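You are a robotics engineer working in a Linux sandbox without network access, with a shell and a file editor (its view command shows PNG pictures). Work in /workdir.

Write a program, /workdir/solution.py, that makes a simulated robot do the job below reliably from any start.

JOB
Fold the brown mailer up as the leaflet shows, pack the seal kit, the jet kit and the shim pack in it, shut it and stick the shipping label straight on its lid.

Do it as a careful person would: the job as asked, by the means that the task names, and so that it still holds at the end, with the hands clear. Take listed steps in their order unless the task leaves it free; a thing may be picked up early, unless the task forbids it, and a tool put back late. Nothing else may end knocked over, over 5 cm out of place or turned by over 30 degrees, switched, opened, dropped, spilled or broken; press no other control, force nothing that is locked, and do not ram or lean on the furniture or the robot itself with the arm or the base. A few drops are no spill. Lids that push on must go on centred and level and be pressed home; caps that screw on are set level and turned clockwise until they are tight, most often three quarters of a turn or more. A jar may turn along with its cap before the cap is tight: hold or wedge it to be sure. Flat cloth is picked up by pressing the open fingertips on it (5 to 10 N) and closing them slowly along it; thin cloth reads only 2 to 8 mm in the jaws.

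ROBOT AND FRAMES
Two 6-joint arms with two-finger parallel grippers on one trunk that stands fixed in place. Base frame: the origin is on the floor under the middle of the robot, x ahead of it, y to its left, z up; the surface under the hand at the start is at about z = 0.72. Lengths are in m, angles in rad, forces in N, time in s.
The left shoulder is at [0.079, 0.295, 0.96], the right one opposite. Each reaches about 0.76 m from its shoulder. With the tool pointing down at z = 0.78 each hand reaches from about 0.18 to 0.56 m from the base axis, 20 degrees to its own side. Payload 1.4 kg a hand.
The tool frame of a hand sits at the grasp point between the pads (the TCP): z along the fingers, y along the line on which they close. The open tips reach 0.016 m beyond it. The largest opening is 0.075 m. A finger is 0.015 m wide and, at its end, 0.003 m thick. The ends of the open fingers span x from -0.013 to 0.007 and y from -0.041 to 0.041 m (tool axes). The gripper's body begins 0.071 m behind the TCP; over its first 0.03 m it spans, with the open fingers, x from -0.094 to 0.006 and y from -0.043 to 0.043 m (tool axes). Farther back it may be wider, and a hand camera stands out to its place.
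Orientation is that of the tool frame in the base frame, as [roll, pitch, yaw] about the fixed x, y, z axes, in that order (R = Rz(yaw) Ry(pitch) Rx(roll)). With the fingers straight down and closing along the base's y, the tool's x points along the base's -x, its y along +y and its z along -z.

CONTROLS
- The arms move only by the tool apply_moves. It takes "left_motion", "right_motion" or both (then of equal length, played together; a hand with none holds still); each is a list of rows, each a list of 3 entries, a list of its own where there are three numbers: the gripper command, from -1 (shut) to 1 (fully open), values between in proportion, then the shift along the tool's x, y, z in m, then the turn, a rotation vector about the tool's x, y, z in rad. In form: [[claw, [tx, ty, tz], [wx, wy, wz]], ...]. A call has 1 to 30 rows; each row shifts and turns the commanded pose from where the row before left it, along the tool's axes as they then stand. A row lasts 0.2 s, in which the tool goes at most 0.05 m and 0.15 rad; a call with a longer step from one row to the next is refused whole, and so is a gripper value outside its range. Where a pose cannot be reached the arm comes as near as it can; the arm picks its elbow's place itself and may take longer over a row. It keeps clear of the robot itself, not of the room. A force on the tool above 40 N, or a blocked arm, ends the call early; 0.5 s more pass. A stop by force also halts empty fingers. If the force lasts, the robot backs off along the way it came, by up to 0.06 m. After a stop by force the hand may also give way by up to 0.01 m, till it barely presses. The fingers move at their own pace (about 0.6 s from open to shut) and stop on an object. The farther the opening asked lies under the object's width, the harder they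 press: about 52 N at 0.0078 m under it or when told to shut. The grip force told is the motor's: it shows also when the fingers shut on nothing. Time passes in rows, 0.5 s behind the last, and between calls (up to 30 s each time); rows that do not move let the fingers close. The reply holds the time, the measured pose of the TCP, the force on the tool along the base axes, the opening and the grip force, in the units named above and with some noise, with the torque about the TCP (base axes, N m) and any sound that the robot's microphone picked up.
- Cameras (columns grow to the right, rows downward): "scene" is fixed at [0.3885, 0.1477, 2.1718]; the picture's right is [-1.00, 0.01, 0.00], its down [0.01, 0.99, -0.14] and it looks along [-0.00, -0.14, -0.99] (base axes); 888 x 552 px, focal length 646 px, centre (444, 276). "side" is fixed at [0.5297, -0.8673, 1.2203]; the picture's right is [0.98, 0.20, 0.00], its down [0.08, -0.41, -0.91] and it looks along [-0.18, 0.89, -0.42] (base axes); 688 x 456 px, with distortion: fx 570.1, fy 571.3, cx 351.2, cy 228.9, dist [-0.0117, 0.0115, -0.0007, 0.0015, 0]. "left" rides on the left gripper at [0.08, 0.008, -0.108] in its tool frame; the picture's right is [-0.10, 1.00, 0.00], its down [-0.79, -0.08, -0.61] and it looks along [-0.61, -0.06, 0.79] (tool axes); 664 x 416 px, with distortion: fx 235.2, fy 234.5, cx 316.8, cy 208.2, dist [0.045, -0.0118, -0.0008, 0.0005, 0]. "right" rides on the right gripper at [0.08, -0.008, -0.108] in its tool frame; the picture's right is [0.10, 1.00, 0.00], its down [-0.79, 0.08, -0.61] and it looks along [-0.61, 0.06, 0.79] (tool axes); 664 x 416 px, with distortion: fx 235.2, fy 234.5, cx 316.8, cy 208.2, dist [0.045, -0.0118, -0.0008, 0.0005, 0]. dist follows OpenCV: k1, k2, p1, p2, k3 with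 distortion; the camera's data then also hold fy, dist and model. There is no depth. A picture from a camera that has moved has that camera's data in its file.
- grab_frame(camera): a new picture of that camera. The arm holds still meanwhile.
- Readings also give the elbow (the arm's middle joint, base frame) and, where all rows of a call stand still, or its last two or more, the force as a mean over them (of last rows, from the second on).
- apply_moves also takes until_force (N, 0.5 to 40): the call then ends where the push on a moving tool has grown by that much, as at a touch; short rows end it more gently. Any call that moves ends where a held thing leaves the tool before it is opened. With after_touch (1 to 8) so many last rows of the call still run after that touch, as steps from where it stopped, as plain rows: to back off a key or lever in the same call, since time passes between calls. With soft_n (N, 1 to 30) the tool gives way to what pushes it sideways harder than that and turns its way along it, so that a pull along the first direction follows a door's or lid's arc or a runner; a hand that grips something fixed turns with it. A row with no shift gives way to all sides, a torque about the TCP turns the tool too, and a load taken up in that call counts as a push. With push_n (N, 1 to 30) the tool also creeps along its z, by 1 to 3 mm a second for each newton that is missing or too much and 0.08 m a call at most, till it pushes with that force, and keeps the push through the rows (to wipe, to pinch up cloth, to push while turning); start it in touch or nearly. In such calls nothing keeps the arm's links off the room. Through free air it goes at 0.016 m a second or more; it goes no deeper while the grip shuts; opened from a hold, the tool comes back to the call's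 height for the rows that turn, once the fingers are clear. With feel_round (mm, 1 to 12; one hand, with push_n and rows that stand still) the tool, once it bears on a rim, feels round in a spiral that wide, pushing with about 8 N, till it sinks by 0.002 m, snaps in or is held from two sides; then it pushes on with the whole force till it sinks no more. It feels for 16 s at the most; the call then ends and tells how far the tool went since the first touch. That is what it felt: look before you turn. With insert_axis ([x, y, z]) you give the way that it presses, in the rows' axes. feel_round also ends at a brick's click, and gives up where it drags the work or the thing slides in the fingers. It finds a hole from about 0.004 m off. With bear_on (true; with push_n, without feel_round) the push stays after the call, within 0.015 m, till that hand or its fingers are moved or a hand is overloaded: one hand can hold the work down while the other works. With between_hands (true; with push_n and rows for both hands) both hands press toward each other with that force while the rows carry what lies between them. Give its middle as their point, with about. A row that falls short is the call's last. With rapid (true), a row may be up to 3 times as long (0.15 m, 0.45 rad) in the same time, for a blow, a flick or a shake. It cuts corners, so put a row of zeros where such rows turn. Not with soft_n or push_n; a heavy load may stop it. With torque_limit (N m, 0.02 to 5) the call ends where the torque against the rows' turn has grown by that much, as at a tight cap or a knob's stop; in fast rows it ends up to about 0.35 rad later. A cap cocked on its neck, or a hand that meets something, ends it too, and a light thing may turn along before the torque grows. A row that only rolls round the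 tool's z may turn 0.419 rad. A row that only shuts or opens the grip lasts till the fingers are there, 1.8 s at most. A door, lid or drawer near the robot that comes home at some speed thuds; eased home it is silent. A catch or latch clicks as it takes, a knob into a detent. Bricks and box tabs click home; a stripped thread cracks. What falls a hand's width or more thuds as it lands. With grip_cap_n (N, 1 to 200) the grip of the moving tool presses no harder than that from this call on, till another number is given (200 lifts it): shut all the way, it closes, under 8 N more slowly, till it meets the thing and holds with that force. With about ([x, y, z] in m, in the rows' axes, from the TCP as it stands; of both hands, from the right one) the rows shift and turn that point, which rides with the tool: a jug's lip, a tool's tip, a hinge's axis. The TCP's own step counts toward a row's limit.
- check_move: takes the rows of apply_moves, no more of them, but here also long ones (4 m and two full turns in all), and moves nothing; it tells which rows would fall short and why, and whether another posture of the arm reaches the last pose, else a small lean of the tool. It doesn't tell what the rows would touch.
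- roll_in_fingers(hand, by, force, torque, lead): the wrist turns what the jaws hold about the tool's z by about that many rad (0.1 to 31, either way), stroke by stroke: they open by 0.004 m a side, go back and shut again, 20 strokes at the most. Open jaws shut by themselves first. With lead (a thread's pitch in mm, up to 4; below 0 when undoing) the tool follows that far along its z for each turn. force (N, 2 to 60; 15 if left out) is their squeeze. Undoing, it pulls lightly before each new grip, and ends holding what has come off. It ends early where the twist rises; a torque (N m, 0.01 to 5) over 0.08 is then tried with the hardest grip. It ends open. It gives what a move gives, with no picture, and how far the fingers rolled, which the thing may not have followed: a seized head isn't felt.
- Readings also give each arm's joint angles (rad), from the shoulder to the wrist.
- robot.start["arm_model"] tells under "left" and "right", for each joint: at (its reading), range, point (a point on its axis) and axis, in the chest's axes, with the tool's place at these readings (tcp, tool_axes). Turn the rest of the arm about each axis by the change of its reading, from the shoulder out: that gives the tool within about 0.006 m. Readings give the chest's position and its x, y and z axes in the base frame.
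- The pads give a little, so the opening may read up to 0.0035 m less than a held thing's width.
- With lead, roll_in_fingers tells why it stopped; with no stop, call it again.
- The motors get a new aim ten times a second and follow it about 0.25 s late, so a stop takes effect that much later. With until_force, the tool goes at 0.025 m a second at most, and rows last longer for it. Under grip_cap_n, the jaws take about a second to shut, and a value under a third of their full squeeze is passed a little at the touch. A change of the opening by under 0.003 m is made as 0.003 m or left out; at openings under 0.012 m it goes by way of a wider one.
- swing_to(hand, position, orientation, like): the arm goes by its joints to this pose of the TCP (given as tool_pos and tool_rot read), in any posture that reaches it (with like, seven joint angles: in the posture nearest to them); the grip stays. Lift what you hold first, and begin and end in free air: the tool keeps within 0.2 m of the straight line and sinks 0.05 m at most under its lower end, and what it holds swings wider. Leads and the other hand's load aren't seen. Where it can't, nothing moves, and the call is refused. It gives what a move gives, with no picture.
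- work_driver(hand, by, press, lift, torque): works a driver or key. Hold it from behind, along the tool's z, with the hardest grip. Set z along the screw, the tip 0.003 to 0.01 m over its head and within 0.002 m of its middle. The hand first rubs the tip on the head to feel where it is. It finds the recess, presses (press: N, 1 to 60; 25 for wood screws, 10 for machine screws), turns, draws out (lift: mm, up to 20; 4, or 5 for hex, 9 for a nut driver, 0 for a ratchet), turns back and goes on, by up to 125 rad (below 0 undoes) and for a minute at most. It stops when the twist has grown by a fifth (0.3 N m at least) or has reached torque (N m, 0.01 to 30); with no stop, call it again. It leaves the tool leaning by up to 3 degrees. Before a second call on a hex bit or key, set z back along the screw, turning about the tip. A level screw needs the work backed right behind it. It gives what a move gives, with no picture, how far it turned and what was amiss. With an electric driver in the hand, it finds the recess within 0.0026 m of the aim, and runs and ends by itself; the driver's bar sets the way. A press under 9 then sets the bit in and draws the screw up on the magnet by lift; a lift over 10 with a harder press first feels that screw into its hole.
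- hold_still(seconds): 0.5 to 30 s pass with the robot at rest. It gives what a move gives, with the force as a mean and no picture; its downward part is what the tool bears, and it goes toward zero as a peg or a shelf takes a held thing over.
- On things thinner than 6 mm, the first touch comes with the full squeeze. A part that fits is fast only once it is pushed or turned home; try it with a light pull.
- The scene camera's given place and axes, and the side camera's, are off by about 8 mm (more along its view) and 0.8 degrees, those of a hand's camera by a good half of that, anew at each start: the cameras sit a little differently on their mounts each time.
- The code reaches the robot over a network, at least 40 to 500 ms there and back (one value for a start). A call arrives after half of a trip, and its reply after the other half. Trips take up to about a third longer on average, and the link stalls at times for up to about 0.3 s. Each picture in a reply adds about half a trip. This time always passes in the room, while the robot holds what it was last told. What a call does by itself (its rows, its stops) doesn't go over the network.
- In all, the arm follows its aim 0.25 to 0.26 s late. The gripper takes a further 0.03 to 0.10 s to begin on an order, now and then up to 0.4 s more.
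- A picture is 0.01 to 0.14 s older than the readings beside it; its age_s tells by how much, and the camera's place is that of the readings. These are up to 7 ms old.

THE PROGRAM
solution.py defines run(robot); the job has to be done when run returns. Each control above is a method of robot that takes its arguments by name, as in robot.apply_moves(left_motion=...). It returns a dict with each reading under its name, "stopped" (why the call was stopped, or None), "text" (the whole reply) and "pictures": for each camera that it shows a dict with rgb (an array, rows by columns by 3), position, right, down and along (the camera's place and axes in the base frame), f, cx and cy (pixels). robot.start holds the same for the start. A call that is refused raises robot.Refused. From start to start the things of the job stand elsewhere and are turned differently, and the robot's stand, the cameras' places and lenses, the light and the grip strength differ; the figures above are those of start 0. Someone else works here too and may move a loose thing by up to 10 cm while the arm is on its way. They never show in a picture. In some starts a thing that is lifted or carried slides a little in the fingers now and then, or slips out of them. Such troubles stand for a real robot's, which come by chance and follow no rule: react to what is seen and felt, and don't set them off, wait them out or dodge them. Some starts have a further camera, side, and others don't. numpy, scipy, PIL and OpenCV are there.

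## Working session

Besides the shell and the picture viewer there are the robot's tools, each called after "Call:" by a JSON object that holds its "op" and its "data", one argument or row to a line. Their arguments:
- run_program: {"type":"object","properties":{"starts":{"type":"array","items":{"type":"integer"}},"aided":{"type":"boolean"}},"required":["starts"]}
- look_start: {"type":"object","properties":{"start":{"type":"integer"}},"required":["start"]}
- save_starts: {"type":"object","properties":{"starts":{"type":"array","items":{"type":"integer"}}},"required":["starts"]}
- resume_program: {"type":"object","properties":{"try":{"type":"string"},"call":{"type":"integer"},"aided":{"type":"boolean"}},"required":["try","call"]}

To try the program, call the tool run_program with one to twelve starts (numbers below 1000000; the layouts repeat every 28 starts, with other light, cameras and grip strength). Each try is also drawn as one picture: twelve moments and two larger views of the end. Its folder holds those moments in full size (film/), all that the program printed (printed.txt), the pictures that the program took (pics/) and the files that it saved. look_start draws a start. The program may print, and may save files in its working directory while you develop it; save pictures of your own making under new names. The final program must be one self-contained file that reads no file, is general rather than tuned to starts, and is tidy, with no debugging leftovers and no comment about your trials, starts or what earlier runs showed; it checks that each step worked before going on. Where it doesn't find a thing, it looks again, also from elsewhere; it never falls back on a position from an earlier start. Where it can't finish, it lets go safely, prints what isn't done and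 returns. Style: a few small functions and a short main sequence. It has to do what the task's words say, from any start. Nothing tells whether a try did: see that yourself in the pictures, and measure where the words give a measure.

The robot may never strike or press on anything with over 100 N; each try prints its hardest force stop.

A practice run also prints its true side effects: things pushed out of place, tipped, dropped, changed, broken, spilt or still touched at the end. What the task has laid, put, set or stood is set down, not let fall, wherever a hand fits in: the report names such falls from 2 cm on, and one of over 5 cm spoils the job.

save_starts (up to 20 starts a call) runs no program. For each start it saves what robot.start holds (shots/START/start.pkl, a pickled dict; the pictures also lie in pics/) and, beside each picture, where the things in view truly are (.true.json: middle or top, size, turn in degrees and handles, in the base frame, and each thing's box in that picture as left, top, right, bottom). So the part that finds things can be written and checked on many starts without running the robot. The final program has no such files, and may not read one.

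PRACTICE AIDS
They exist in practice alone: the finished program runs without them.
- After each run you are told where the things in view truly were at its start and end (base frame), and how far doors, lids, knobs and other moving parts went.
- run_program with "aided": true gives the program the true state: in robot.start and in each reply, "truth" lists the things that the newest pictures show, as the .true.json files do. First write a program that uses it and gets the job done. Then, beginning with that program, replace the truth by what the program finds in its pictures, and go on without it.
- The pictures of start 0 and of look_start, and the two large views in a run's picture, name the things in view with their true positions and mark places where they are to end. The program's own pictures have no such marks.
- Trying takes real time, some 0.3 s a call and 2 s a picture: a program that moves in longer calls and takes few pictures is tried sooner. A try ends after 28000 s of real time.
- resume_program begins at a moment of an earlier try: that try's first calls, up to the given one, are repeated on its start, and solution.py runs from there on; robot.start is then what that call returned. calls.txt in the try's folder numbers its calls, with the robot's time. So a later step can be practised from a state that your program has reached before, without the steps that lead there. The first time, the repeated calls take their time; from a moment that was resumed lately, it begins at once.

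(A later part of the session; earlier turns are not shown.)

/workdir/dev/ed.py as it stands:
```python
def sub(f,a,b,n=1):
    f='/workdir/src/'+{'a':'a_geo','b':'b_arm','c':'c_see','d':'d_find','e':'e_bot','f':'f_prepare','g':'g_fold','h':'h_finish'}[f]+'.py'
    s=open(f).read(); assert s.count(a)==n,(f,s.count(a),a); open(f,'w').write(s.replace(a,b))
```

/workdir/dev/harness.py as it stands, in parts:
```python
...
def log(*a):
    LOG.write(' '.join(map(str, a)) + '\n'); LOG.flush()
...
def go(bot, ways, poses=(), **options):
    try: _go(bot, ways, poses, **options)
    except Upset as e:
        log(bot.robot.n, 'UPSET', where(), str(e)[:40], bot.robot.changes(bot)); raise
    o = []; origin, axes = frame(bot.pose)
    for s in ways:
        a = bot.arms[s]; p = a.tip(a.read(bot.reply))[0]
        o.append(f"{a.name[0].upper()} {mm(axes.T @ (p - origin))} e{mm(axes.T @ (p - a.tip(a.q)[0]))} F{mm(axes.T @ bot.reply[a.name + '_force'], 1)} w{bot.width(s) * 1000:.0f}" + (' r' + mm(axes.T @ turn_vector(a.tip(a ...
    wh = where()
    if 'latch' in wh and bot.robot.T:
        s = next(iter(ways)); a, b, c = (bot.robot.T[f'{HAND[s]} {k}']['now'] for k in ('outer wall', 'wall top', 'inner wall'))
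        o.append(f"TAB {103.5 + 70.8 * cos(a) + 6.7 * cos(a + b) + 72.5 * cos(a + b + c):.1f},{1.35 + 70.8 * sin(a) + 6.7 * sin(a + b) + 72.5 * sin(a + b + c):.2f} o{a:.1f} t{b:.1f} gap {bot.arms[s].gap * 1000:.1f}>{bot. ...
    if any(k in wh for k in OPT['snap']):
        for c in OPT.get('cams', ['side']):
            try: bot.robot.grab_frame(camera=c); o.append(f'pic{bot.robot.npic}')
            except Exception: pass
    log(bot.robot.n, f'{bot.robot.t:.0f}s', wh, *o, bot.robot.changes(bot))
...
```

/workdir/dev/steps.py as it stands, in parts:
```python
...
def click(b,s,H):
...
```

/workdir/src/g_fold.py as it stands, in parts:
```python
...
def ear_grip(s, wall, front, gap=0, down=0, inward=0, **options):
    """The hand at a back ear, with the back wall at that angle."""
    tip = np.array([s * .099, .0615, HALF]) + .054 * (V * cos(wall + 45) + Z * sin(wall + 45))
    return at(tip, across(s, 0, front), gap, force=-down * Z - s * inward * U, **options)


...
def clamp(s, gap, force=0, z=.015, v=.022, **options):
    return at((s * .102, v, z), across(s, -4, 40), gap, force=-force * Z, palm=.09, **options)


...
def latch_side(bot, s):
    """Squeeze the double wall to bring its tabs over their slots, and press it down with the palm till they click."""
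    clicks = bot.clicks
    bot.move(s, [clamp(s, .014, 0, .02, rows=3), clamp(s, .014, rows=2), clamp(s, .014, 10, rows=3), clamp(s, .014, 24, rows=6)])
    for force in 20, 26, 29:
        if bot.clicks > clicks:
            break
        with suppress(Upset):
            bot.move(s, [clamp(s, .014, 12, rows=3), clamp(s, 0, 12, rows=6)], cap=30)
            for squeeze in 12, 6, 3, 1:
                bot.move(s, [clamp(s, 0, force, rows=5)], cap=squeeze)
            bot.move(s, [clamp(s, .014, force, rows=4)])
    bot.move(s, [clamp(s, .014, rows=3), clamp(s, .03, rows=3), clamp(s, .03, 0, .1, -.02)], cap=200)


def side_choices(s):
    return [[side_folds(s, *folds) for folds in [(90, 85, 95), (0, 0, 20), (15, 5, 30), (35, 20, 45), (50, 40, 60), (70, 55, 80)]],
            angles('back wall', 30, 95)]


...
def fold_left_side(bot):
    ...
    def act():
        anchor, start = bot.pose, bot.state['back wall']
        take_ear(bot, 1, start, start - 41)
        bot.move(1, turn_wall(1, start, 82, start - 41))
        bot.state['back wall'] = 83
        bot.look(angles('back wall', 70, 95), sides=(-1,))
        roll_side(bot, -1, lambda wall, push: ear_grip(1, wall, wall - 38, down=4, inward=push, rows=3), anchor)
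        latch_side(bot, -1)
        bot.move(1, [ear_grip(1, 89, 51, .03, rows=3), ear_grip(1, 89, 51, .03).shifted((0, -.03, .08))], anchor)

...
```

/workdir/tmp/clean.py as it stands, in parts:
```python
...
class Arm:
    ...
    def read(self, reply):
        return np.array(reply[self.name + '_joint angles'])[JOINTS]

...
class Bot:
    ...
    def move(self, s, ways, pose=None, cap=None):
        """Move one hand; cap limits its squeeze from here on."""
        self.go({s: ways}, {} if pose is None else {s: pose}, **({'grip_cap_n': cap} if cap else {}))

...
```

```bash
cd /workdir; cat > dev/tab <<'E'
#!/bin/bash
grep -E "latch" /workdir/runs/$1*/log.txt | sed -E 's/[a-z_]*\/?latch_side:[0-9]+ //; s/ M[-0-9,/]+//; s/^[0-9]+ [0-9]+s //; s/ w[0-9]+ TAB//' | cut -c1-${2:-125}
E
chmod +x dev/tab; dev/tab $(ls runs | tail -1)
```

```text
L -100,16,15 e2,-6,-0 F0,-4,26 94.4,3.31 o90.3 t57.2 gap 14.0>13.9 g1 rbe=87
L -100,18,17 e2,-4,2 F-5,-5,18 97.2,3.02 o90.4 t59.4 gap 0.0>10.0 g28
L -99,16,16 e3,-6,1 F-5,-6,22 97.2,2.98 o90.4 t59.8 gap 0.0>9.7 g26 liw=120 lwt=60
L -99,16,16 e3,-6,1 F-4,-5,24 97.2,2.97 o90.4 t59.9 gap 0.0>9.7 g25
L -99,17,16 e3,-5,1 F-3,-5,23 97.2,2.96 o90.4 t60.0 gap 0.0>9.5 g26
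L -99,17,16 e3,-5,1 F-5,-5,23 97.3,2.95 o90.4 t60.1 gap 0.0>9.5 g25
L -100,18,15 e2,-4,0 F1,-2,22 94.9,2.54 o90.0 t64.9 gap 14.0>13.9 g1 liw=113 lwt=65
L -99,19,18 e3,-3,3 F-5,-5,17 97.2,2.30 o90.4 t66.3 gap 0.0>9.9 g27
L -98,14,13 e4,-8,-2 F-6,-3,26 97.2,2.30 o90.4 t66.3 gap 0.0>9.7 g26
L -99,15,13 e3,-7,-2 F-4,-4,26 97.2,2.29 o90.4 t66.4 gap 0.0>9.5 g26 lwt=66
L -99,15,13 e3,-7,-2 F-4,-5,27 97.2,2.29 o90.4 t66.4 gap 0.0>9.5 g26
L -99,15,13 e3,-7,-2 F-4,-5,27 97.2,2.29 o90.4 t66.4 gap 0.0>9.5 g26
L -99,15,13 e3,-7,-2 F-1,-2,26 93.4,2.11 o90.1 t69.2 gap 14.0>14.1 g3 liw=108 lwt=69
L -98,20,17 e4,-2,2 F-6,-7,16 97.2,2.01 o90.4 t69.0 gap 0.0>9.7 g30 liw=111
L -99,13,10 e3,-9,-5 F-4,-3,27 97.2,2.01 o90.4 t69.0 gap 0.0>9.5 g30
L -100,12,9 e2,-10,-6 F-4,-3,27 97.2,2.01 o90.4 t69.0 gap 0.0>9.5 g30
L -99,12,9 e3,-10,-6 F-3,-4,27 97.2,2.01 o90.4 t69.0 gap 0.0>9.5 g30
L -99,12,9 e3,-10,-6 F-4,-4,28 97.2,2.01 o90.4 t69.0 gap 0.0>9.5 g29
L -99,12,9 e3,-10,-6 F-1,-2,27 95.6,2.02 o89.9 t69.6 gap 14.0>13.6 g0 liw=109
L -100,-17,98 e2,3,-2 F1,3,-1 78.0,84.85 o51.6 t40.1 gap 30.0>29.6 g0 liw=71 rbe=89 lwt=40 low=52
```

```bash
cd /workdir/dev
python - <<'E'
s=open('harness.py').read()
s=s.replace("""o{a:.1f} t{b:.1f} gap""","""o{a:.1f} t{b:.1f} B{bot.robot.T['back wall']['now']:.1f} gap""")
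open('harness.py','w').write(s)
E
cat > /tmp/x.py <<'E'
from ed import sub
s=open('/workdir/src/g_fold.py').read()
a=s.index("    bot.move(s, [clamp(s, .014, 0, .02, rows=3), clamp(s, .014, rows=2)")
b=s.index("    bot.move(s, [clamp(s, .014, rows=3), clamp(s, .03, rows=3)")
s=s[:a]+"""    bot.move(s, [clamp(s, .014, 0, .02, rows=3), clamp(s, .014, rows=2), clamp(s, .014, 10, rows=3), clamp(s, .014, 16, rows=3)])
    for gap in .012, .011, .010, .009, .008:
        bot.move(s, [clamp(s, .015, 8, rows=3), clamp(s, gap, 8, rows=4)])
    for gap in .0105, .0095, .0115, .0085:
        if bot.clicks > clicks:
            break
        with suppress(Upset):
            bot.move(s, [clamp(s, .015, 8, rows=3), clamp(s, gap, 8, rows=4)])
            for force in 16, 22, 28:
                bot.move(s, [clamp(s, gap, force, rows=4)])
"""+s[b:]
open('/workdir/src/g_fold.py','w').write(s)
sub('g', """        latch_side(bot, -1)
""", """        bot.move(1, [ear_grip(1, 90, 53, down=11, rows=3)], anchor)
        latch_side(bot, -1)
""")
E
PYTHONPATH=. python /tmp/x.py; cd ..; dev/build "OPT.update(resume=True, stay=True, last=10)"
```

```text
(no output)
```

Call:
{"op": "resume_program", "data": {
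  "try": "runs/083_start0",
  "call": 237,
  "aided": true
}}

```text
start 0: the program ran to its end; ended at 681 s after 64 calls; force stops 0; side effects: post board was pushed out of place; picture: runs/087_start0/film.png
truly, at the start (base frame, m): brown mailer middle [0.291, -0.089, 0.721], turned -71.0 degrees; seal kit middle [0.451, 0.237, 0.74], turned 26.0 degrees; brown mailer inside top [0.295, -0.088, 0.723], turned -71.0 degrees; jet kit middle [0.381, 0.382, 0.74], turned 26.0 degrees; shim pack middle [0.416, 0.31, 0.74], turned 26.0 degrees; shipping label middle [0.422, -0.358, 0.795], turned -113.0 degrees; parts order board middle [0.425, 0.314, 0.734], turned -64.0 degrees; brown mailer back wall middle [0.384, -0.058, 0.721], turned to -0.0 degrees (shut 90.0, open 0.0); brown mailer right outer wall middle [0.336, -0.221, 0.721], turned to 0.0 degrees (shut 90.0, open 0.0); brown mailer front wall middle [0.2, -0.12, 0.721], turned to 0.0 degrees (shut 90.0, open 0.0); brown mailer left inner wall middle [0.222, 0.116, 0.721], turned to 0.0 degrees (shut 90.0, open 0.0); brown mailer right back ear middle [0.423, -0.179, 0.721], turned to 0.0 degrees (shut 90.0, open 0.0); brown mailer left back ear middle [0.341, 0.063, 0.721], turned to 0.0 degrees (shut 90.0, open 0.0); brown mailer right front ear middle [0.242, -0.241, 0.721], turned to -0.0 degrees (shut 90.0, open 0.0); brown mailer right wall top middle [0.349, -0.257, 0.721], turned to 0.0 degrees (shut 90.0, open 0.0); brown mailer left wall top middle [0.234, 0.079, 0.721], turned to 0.0 degrees (shut 90.0, open 0.0)
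truly, at the end (base frame, m): brown mailer middle [0.416, 0.0, 0.721], turned -89.0 degrees; seal kit middle [0.533, 0.371, 0.74], turned 69.0 degrees; brown mailer inside top [0.42, 0.0, 0.723], turned -89.0 degrees; jet kit middle [0.384, 0.429, 0.74], turned 69.0 degrees; shim pack middle [0.458, 0.4, 0.74], turned 69.0 degrees; shipping label middle [0.422, -0.358, 0.795], turned -113.0 degrees; brown mailer left lid wing middle [0.477, 0.12, 0.853], turned to 0.0 degrees (shut 90.0, open 0.0); brown mailer right lid wing middle [0.482, -0.117, 0.853], turned to 0.1 degrees (shut 90.0, open 0.0); brown mailer left wall top middle [0.413, 0.1, 0.793], turned to 80.8 degrees (shut 90.0, open 0.0); brown mailer right wall top middle [0.418, -0.1, 0.793], turned to 81.0 degrees (shut 90.0, open 0.0); brown mailer left outer wall middle [0.413, 0.103, 0.757], turned to 89.7 degrees (shut 90.0, open 0.0); brown mailer left inner wall middle [0.414, 0.096, 0.759], turned to 98.6 degrees (shut 90.0, open 0.0); brown mailer left front ear middle [0.379, 0.099, 0.756], turned to 89.8 degrees (shut 90.0, open 0.0); brown mailer left back ear middle [0.448, 0.101, 0.756], turned to 89.6 degrees (shut 90.0, open 0.0); brown mailer right outer wall middle [0.419, -0.104, 0.757], turned to 89.7 degrees (shut 90.0, open 0.0); brown mailer right front ear middle [0.384, -0.101, 0.756], turned to 89.6 degrees (shut 90.0, open 0.0)
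truly, parts that move: brown mailer back wall turns from 90 (shut) to 0 (open) degrees: -0 at the start, -0 to 89.8 on the way, 89.1 at the end; brown mailer right outer wall turns from 90 (shut) to 0 (open) degrees: 0 at the start, 0 to 90.4 on the way, 89.7 at the end; brown mailer front wall turns from 90 (shut) to 0 (open) degrees: 0 at the start, 0 to 88.5 on the way, 88.5 at the end; brown mailer left inner wall turns from 90 (shut) to 0 (open) degrees: 0 at the start, 0 to 125 on the way, 98.6 at the end; brown mailer right back ear turns from 90 (shut) to 0 (open) degrees: 0 at the start, 0 to 91.6 on the way, 89.6 at the end; brown mailer left back ear turns from 90 (shut) to 0 (open) degrees: 0 at the start, 0 to 92.4 on the way, 89.6 at the end; brown mailer right front ear turns from 90 (shut) to 0 (open) degrees: -0 at the start, -0 to 91.3 on the way, 89.6 at the end; brown mailer right wall top turns from 90 (shut) to 0 (open) degrees: 0 at the start, 0 to 82 on the way, 81 at the end
done 301 680
```

```bash
cd /workdir; dev/tab $(ls runs | tail -1)
```

```text
L -100,18,17 e2,-4,2 F-0,-2,18 96.3,2.73 o90.2 t62.5 B84.4 gap 14.0>12.6 g2 liw=116 lwt=62
L -101,19,18 e1,-3,3 F-2,-4,11 97.2,2.52 o90.3 t64.3 B84.4 gap 12.0>11.6 g8 lwt=64
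L -101,19,18 e1,-3,3 F-1,-3,11 97.2,2.04 o90.3 t68.8 B84.4 gap 11.0>11.6 g4 liw=111 lwt=69
L -100,19,18 e2,-3,3 F-1,-3,12 97.1,2.05 o90.3 t68.7 B84.4 gap 10.0>11.1 g8
L -100,20,18 e2,-2,3 F-4,-5,13 97.2,2.00 o90.4 t69.1 B84.4 gap 9.0>10.9 g22
L -98,20,18 e4,-2,3 F-5,-4,12 97.2,2.02 o90.4 t68.9 B84.4 gap 8.0>10.0 g20
L -99,20,18 e3,-2,3 F-1,-3,11 97.3,2.06 o90.3 t68.6 B84.4 gap 10.5>10.9 g4
L -99,19,16 e3,-3,1 F-2,-4,16 97.1,2.01 o90.3 t69.1 B84.4 gap 10.5>11.1 g6
L -99,17,14 e3,-5,-1 F-2,-2,22 97.3,1.87 o90.3 t70.4 B84.4 gap 10.5>11.2 g7 liw=110 lwt=70
L -101,13,10 e1,-9,-5 F1,-0,26 97.2,1.68 o90.3 t72.1 B84.4 gap 10.5>11.2 g6 liw=108 lwt=72
261 !!  heard: click, click
L -98,20,16 e4,-2,1 F-3,-4,14 97.3,0.61 o90.4 t81.4 B84.4 gap 9.5>10.5 g18 liw=99 lwt=81
L -97,19,15 e5,-3,0 F-2,-1,18 97.3,0.61 o90.4 t81.4 B84.4 gap 9.5>10.5 g19
L -97,17,13 e5,-5,-2 F-2,-2,22 97.3,0.61 o90.4 t81.4 B84.4 gap 9.5>10.4 g17
L -98,13,10 e4,-9,-5 F-3,-3,26 97.3,0.61 o90.4 t81.4 B84.4 gap 9.5>10.0 g16
L -100,-18,98 e2,2,-2 F-2,-1,-1 96.1,0.52 o89.6 t83.0 B84.4 gap 30.0>30.1 g0 liw=96 lwt=83
R 92,20,19 e-10,-2,4 F-2,-3,20 94.2,2.09 o89.8 t69.5 B89.1 gap 14.0>13.9 g1 rwt=70 riw=108
R 92,21,20 e-10,-1,5 F0,-3,11 96.1,2.05 o90.0 t69.1 B89.1 gap 12.0>11.2 g1 riw=110
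289 !! stopped in row 5 (right hand): the held thing left the tool; the commanded pose is now the 
R 91,23,20 e-11,1,5 F-2,-1,10 96.4,1.57 o89.8 t73.6 B89.1 gap 11.0>11.1 g0 rwt=74 riw=106
R 91,23,21 e-11,1,6 F-1,-0,9 97.3,1.14 o90.0 t77.2 B89.1 gap 10.0>10.2 g3 rwt=77 riw=103
294 !!  heard: click, click
R 92,23,20 e-10,1,5 F-1,-0,9 97.3,0.71 o90.2 t80.7 B89.1 gap 9.0>10.5 g2 rwt=81 riw=100
R 92,23,20 e-10,1,5 F1,-1,9 97.4,0.55 o90.3 t82.0 B89.1 gap 8.0>9.4 g28
R 102,-19,100 e-1,2,0 F-0,2,-2 96.1,0.74 o89.7 t81.0 B89.1 gap 30.0>30.3 g0
```

```bash
cd /workdir/dev
cat > /tmp/x.py <<'E'
from ed import sub
s=open('/workdir/src/g_fold.py').read()
a=s.index('    """Squeeze the double wall')
b=s.index("def side_choices")
s=s[:a]+'''    """Close the jaws just so far that the inner wall's tabs stand over their slots, and press with the palm till they click."""
    clicks = bot.clicks
    bot.move(s, [clamp(s, .015, 0, .02, rows=3), clamp(s, .015, rows=2), clamp(s, .015, 10, rows=3), clamp(s, .015, 16, rows=3)], cap=30)
    for gap, force in zip([.012, .0105, .009, .013, .011, .01, .008, .012, .0105, .009, .007, .011], np.linspace(20, 31, 12)):
        if bot.clicks == clicks:
            with suppress(Upset):
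                bot.move(s, [clamp(s, .016, 8, rows=3), clamp(s, gap, 8, rows=4), clamp(s, gap, force, rows=5), clamp(s, gap, force, rows=4)])
    bot.move(s, [clamp(s, .015, 16, rows=2), clamp(s, .015, 24, rows=2), clamp(s, .015, 24, rows=5)])
    bot.move(s, [clamp(s, .015, rows=3), clamp(s, .03, rows=3), clamp(s, .03, 0, .1, -.02)], cap=200)


'''+s[b:]
open('/workdir/src/g_fold.py','w').write(s)
E
PYTHONPATH=. python /tmp/x.py; cd ..; dev/build "OPT.update(resume=True, stay=True)"; dev/lg 083_start10 7 9 | grep -v "   ck" | cut -c1-175 | head -60 | tail -42
```

```text
220 443s drag:943 R 147,17,4 e2,17,1 F1,6,8 w0 L -143,17,3 e2,17,0 F1,6,5 w0 M-3,-2,2/2
   LOOK#19 pic75 376,-10/-88.0 moved -19,4/2.0 err -14,-1/-1.0
225 452s drag:934 R 147,0,4 e2,0,1 F-1,1,12 w0 L -148,1,3 e-3,1,-0 F0,3,10 w0 M-0,14,1/1
226 455s drag:943 R 144,-11,5 e-1,-11,2 F-1,-5,12 w0 L -152,-21,3 e-7,-21,-0 F-2,-7,12 w0 M-4,-5,1/3
227 457s drag:943 R 147,3,5 e2,3,2 F-1,-1,6 w0 L -141,22,5 e4,22,2 F-2,-5,5 w0 M-1,8,1/3
228 458s drag:943 R 147,5,5 e2,5,2 F1,-4,10 w0 L -141,20,3 e4,20,0 F-0,1,5 w0 M-1,9,1/3
229 459s drag:943 R 145,3,5 e0,3,2 F-1,-1,10 w0 L -143,14,3 e2,14,0 F1,1,7 w0 M-1,9,1/3
   LOOK#20 pic78 389,-12/-87.6 moved -6,1/2.4 err -15,0/-0.6
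==== 9 roll the left side call 230 sim 464 real 825
234 470s take_ear:1058 R 100,68,57 e1,1,2 F1,-2,-0 w2 M-1,14,2/1 rbe=90 B=36
235 473s act:1254 R 100,27,45 e1,-2,-0 F-1,1,4 w2 M-1,15,1/1 B=82
   LOOK#21 pic80 390,-10/-87.0 moved 0,2/0.7 err -14,0/-1.0 B 83>81(82)
239 480s roll_side:1208 L -197,-13,37 e6,2,7 F-0,2,-0 w0 R 98,22,43 e-4,-3,0 F0,-1,5 w2 M-1,11,2/2 B=84 liw=53 lwt=4 low=4
240 483s roll_side:1217 L -115,4,97 e9,-4,1 F-3,-1,-2 w30 R 96,23,44 e-6,-2,1 F1,-1,3 w2 M-2,9,2/3 rbe=92 low=-2
241 484s roll_side:1217 L -106,-10,68 e-2,-18,-14 F-1,-1,-0 w60 R 87,21,43 e-14,-3,1 F2,0,4 w2 M-7,2,4/7/T2 row=2 rbe=95 lwt=-1
242 486s roll_side:1217 L -117,-16,35 e-26,-24,-21 F-3,-1,0 w65 R 86,20,43 e-16,-3,2 F1,-1,10 w2 M-8,-1,4/9/T1 liw=38
243 487s roll_side:1217 L -125,-8,18 e-33,-16,-14 F-1,-1,0 w50 R 94,21,45 e-7,-1,5 F-1,0,8 w2 M-5,6,4/5/T2 rfe=89 rbe=93
244 488s roll_side:1217 L -108,5,19 e-9,-3,-2 F-1,-1,-1 w20 R 94,21,44 e-7,-1,4 F-0,-1,9 w2 M-5,6,4/5/T2 lbe=78 lfe=80
245 491s roll_side:1219 L -100,26,22 e2,4,2 F-2,-0,0 w2 M-3,9,4/3/T2 B=86 lbe=90 low=-0
246 494s latch_side:1227 L -106,24,14 e-4,2,-1 F1,3,5 w14 M-2,9,3/3/T2 lbe=86 lfe=76
247 497s latch_side:1232 L -102,23,11 e0,1,-4 F-2,3,19 w3 M-2,8,3/3/T1 lbe=88 lfe=86
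248 499s latch_side:1233 L -109,20,5 e-7,-2,-10 F-0,3,12 w14 M-2,6,1/3 rfe=87 lbe=80 lfe=75
249 503s latch_side:1232 L -102,19,4 e0,-3,-11 F0,-2,17 w2 M-3,5,1/3 lbe=90 lfe=88
250 505s latch_side:1233 L -105,18,3 e-3,-4,-12 F2,3,15 w13 M-2,5,1/3 lfe=80
251 508s latch_side:1232 L -102,17,3 e-0,-5,-12 F-2,1,20 w2 M-3,5,1/4 lfe=88
252 510s latch_side:1233 L -104,17,3 e-2,-5,-12 F0,1,17 w14 M-2,5,1/3
253 514s latch_side:1232 L -102,16,3 e-0,-6,-12 F-1,-1,21 w2 M-2,5,1/3
254 516s latch_side:1233 L -108,15,2 e-6,-7,-13 F0,4,17 w14 M-2,5,1/4 lfe=79
255 519s latch_side:1232 L -104,16,2 e-2,-6,-13 F1,0,22 w2 M-2,5,1/3 lfe=88
256 521s latch_side:1233 L -106,15,2 e-4,-7,-13 F2,2,19 w15 M-2,5,1/3 lfe=86
257 525s latch_side:1232 L -104,15,1 e-2,-7,-14 F0,-1,21 w2 M-3,6,1/3 lfe=88
258 527s latch_side:1233 L -106,15,2 e-4,-7,-13 F0,-0,20 w15 M-3,6,1/3 lfe=86
259 530s latch_side:1232 L -104,14,2 e-2,-8,-13 F-1,0,21 w2 M-3,5,1/4 lfe=88
260 532s latch_side:1233 L -106,15,2 e-4,-7,-13 F0,-0,20 w14 M-3,5,1/3 lfe=84
261 536s latch_side:1232 L -105,15,2 e-3,-7,-13 F1,0,20 w2 M-3,6,1/3 lfe=89
262 538s latch_side:1233 L -108,16,1 e-6,-6,-14 F2,4,19 w14 M-3,6,1/4 lfe=80
263 540s latch_side:1234 L -101,-20,98 e1,-0,-2 F-1,1,-4 w30 M-0,6,1/4
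264 542s act:1259 R 100,-6,120 e-2,1,-0 F1,2,-3 w30 M-0,8,23/4/T20 rfe=85 F=92
   LOOK#22 pic83 385,-12/-82.8 moved -5,-2/4.2 err -21,-4/0.2 low 90>6(0) lwt 85>6(0) liw 95>32(38) B 90>29(85?)
270 555s fold_left_side:1261 R 166,19,117 e1,-1,-3 F-1,-0,-1 w0 M-2,8,2/-0 row=-0 B=36
   LOOK#23 pic86 379,-12/-83.6 moved -6,-1/-0.8 err -14,-3/-0.6 low 6>0(0) lwt 6>8(0) liw 32>29(38) B 29>36(36?)
275 566s take_ear:1058 R 99,71,58 e-0,1,3 F-2,1,-0 w2 M-2,14,2/1 rbe=90
```

Call:
{"op": "resume_program", "data": {
  "try": "runs/083_start13",
  "call": 347,
  "aided": true
}}

```text
start 13: the program ran to its end; ended at 891 s after 60 calls; force stops 0; side effects: post board was pushed out of place; picture: runs/088_start13/film.png
truly, at the start (base frame, m): brown mailer middle [0.332, 0.057, 0.721], turned -73.0 degrees; seal kit middle [0.541, 0.374, 0.74], turned 94.0 degrees; brown mailer inside top [0.336, 0.058, 0.723], turned -73.0 degrees; jet kit middle [0.381, 0.364, 0.74], turned 94.0 degrees; shim pack middle [0.461, 0.369, 0.74], turned 94.0 degrees; shipping label middle [0.431, -0.324, 0.795], turned -87.0 degrees; brown mailer front wall middle [0.239, 0.029, 0.721], turned to 0.0 degrees (shut 90.0, open 0.0); brown mailer right front ear middle [0.277, -0.093, 0.721], turned to -0.0 degrees (shut 90.0, open 0.0); brown mailer right outer wall middle [0.372, -0.076, 0.721], turned to 0.0 degrees (shut 90.0, open 0.0); brown mailer left inner wall middle [0.27, 0.264, 0.721], turned to 0.0 degrees (shut 90.0, open 0.0); parts order board middle [0.46, 0.379, 0.734], turned 4.0 degrees; brown mailer right wall top middle [0.383, -0.114, 0.721], turned to 0.0 degrees (shut 90.0, open 0.0); brown mailer left wall top middle [0.281, 0.227,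 0.721], turned to 0.0 degrees (shut 90.0, open 0.0); brown mailer left front ear middle [0.203, 0.152, 0.721], turned to -0.0 degrees (shut 90.0, open 0.0); brown mailer back wall middle [0.425, 0.085, 0.721], turned to -0.0 degrees (shut 90.0, open 0.0); brown mailer left back ear middle [0.387, 0.206, 0.721], turned to 0.0 degrees (shut 90.0, open 0.0)
truly, at the end (base frame, m): brown mailer middle [0.511, 0.031, 0.721], turned -65.0 degrees; jet kit middle [0.469, 0.088, 0.731], turned 26.0 degrees; shim pack middle [0.494, 0.033, 0.731], turned 25.0 degrees; shipping label middle [0.431, -0.324, 0.795], turned -87.0 degrees; brown mailer left lid wing middle [0.468, 0.113, 0.806], turned to 89.0 degrees (shut 90.0, open 0.0); brown mailer left wall top middle [0.468, 0.122, 0.793], turned to 88.9 degrees (shut 90.0, open 0.0); label feeder middle [0.469, -0.322, 0.757], turned -87.0 degrees; brown mailer left outer wall middle [0.467, 0.125, 0.757], turned to 89.6 degrees (shut 90.0, open 0.0); brown mailer tuck flap middle [0.45, 0.002, 0.853], turned to 52.2 degrees (shut 90.0, open 0.0); brown mailer right lid wing middle [0.547, -0.054, 0.806], turned to 88.9 degrees (shut 90.0, open 0.0); brown mailer left inner wall middle [0.47, 0.118, 0.758], turned to 90.5 degrees (shut 90.0, open 0.0); brown mailer right wall top middle [0.554, -0.06, 0.793], turned to 87.5 degrees (shut 90.0, open 0.0); brown mailer right outer wall middle [0.555, -0.063, 0.757], turned to 89.6 degrees (shut 90.0, open 0.0); parts order board middle [0.44, 0.433, 0.734], turned 2.0 degrees; brown mailer front wall middle [0.456, 0.005, 0.757], turned to 90.6 degrees (shut 90.0, open 0.0); brown mailer lid middle [0.522, 0.036, 0.827], turned to 54.1 degrees (shut 90.0, open 0.0)
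truly, parts that move: brown mailer front wall turns from 90 (shut) to 0 (open) degrees: 0 at the start, 0 to 91.1 on the way, 90.6 at the end; brown mailer right front ear turns from 90 (shut) to 0 (open) degrees: -0 at the start, -0 to 89.6 on the way, 89.6 at the end; brown mailer right outer wall turns from 90 (shut) to 0 (open) degrees: 0 at the start, 0 to 89.6 on the way, 89.6 at the end; brown mailer left inner wall turns from 90 (shut) to 0 (open) degrees: 0 at the start, 0 to 90.5 on the way, 90.5 at the end; brown mailer right wall top turns from 90 (shut) to 0 (open) degrees: 0 at the start, 0 to 87.6 on the way, 87.5 at the end; brown mailer left wall top turns from 90 (shut) to 0 (open) degrees: 0 at the start, 0 to 88.9 on the way, 88.9 at the end; brown mailer left front ear turns from 90 (shut) to 0 (open) degrees: -0 at the start, -0 to 89.6 on the way, 89.6 at the end; brown mailer back wall turns from 90 (shut) to 0 (open) degrees: -0 at the start, -0 to 91.1 on the way, 90.5 at the end
FAILED step 16 the lid does not stay shut 407 890
```

```bash
cd /workdir; dev/lg $(ls runs | tail -1) 15 19 | grep -v "   ck" | cut -c1-170 | head -44
```

```text
==== 15 crease the lid call 347 sim 787 real 5
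348 791s touch_tuck:1471 R 11,43,207 e-1,6,2 F-3,4,1 w0 M-3,2,1/1 F=90 rfe=90 row=90 liw=90 rwt=88 lwt=89 lfe=90 B=90 lbe=90 low=90 riw=92 lw=89 LID=2 rbe=90 rw=89 TK=53
349 795s act:1479 R 13,-37,154 e1,2,1 F1,-2,4 w0 M-3,2,1/1 LID=44 TK=73
350 797s act:1480 R 13,12,224 e0,0,-6 F1,-0,-1 w0 M-3,2,1/1 LID=20 TK=52
   LOOK#0 pic3 412,3/-91.5 moved -1,1/0.2 err -3,-2/-0.5 LID 20>24(20?) TK 53>45(52?)
==== 16 shut the lid call 351 sim 799 real 41
355 804s touch_tuck:1471 R 12,-22,200 e0,2,1 F0,-0,1 w0 M-2,3,1/1
356 808s lower_lid:1491 R 19,-31,122 e7,6,1 F1,-2,2 w0 M-0,29,1/6 LID=52 TK=84
   LOOK#1 pic5 438,2/-86.3 moved 26,-2/5.2 err -3,-1/-0.3 LID 44>52(52) TK 110>111(84)
360 814s act:1505 L -22,20,111 e-2,-5,1 F-2,-2,3 w0 M-1,3,1/0
361 816s act:1507 R 22,-40,80 e10,10,3 F1,-2,3 w0 L -24,14,88 e-4,0,-5 F-1,-2,2 w0 M-5,28,1/12 LID=80 TK=65
362 818s act:1509 R 32,-77,135 e-0,3,-2 F-1,2,-1 w0 L -27,8,78 e-7,-1,4 F-3,-4,14 w0 M-8,24,1/13 LID=87 TK=41
363 823s act:1512 R 96,-32,151 e1,3,-2 F-2,3,-0 w0 M-8,24,1/13 F=91 TK=42
364 824s act:1513 L -23,6,146 e-3,-3,-7 F2,3,-2 w0 M-7,24,1/13 LID=54
   LOOK#2 pic8 459,7/-73.0 moved 21,6/13.4 err -2,-3/0.0 LID 90>58(54) TK 90>46(42)
369 832s touch_tuck:1471 R 11,-79,131 e-1,0,3 F0,-0,2 w0 M-2,3,1/-0 LID=56 TK=51
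370 835s lower_lid:1491 R 14,-20,139 e2,17,18 F-2,2,1 w0 M-3,22,1/3 LID=59
   LOOK#3 pic10 476,14/-70.5 moved 18,7/2.5 err -3,-3/-0.5 LID 44>61(59) TK 110>51(52)
   raise the finger has slid off the tuck flap lower_lid:1495
   LOOK#4 pic13 476,13/-70.8 moved 0,-1/-0.3 err -3,-4/-0.8 LID 61>58(54) TK 51>50(52)
382 853s touch_tuck:1471 R 10,-78,129 e-2,-0,2 F-1,2,1 w0 M-3,4,1/1 LID=56 TK=53
383 856s lower_lid:1491 R 15,-20,139 e3,17,18 F-1,-2,2 w0 M-3,21,1/4 LID=58
   LOOK#5 pic15 492,19/-67.7 moved 16,7/3.0 err -3,-4/-0.7 LID 44>60(58) TK 110>51(52)
   raise the finger has slid off the tuck flap lower_lid:1495
   LOOK#6 pic18 493,19/-67.7 moved 1,-0/-0.0 err -2,-4/-0.7 LID 60>57(54) TK 51>50(52)
395 874s touch_tuck:1471 R 11,-78,130 e-1,-1,2 F-0,-0,2 w0 M-3,3,1/1
396 877s lower_lid:1491 R 14,-20,139 e2,17,18 F1,-3,0 w0 M-4,21,1/3 LID=58
   LOOK#7 pic20 509,27/-65.1 moved 16,8/2.7 err -2,-4/-0.1 LID 44>60(58) TK 110>51(52)
   raise the finger has slid off the tuck flap lower_lid:1495
   LOOK#8 pic23 509,26/-65.1 moved 0,-1/-0.0 err -2,-5/-0.1 LID 60>57(54) TK 51>49(52)
==== FAILED 16 GiveUp('the lid does not stay shut')
TRUTH F=91 rfe=90 row=90 liw=90 rwt=88 lwt=89 lfe=90 B=90 lbe=90 low=90 riw=92 lw=89 LID=54 rbe=90 rw=89 TK=52
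```

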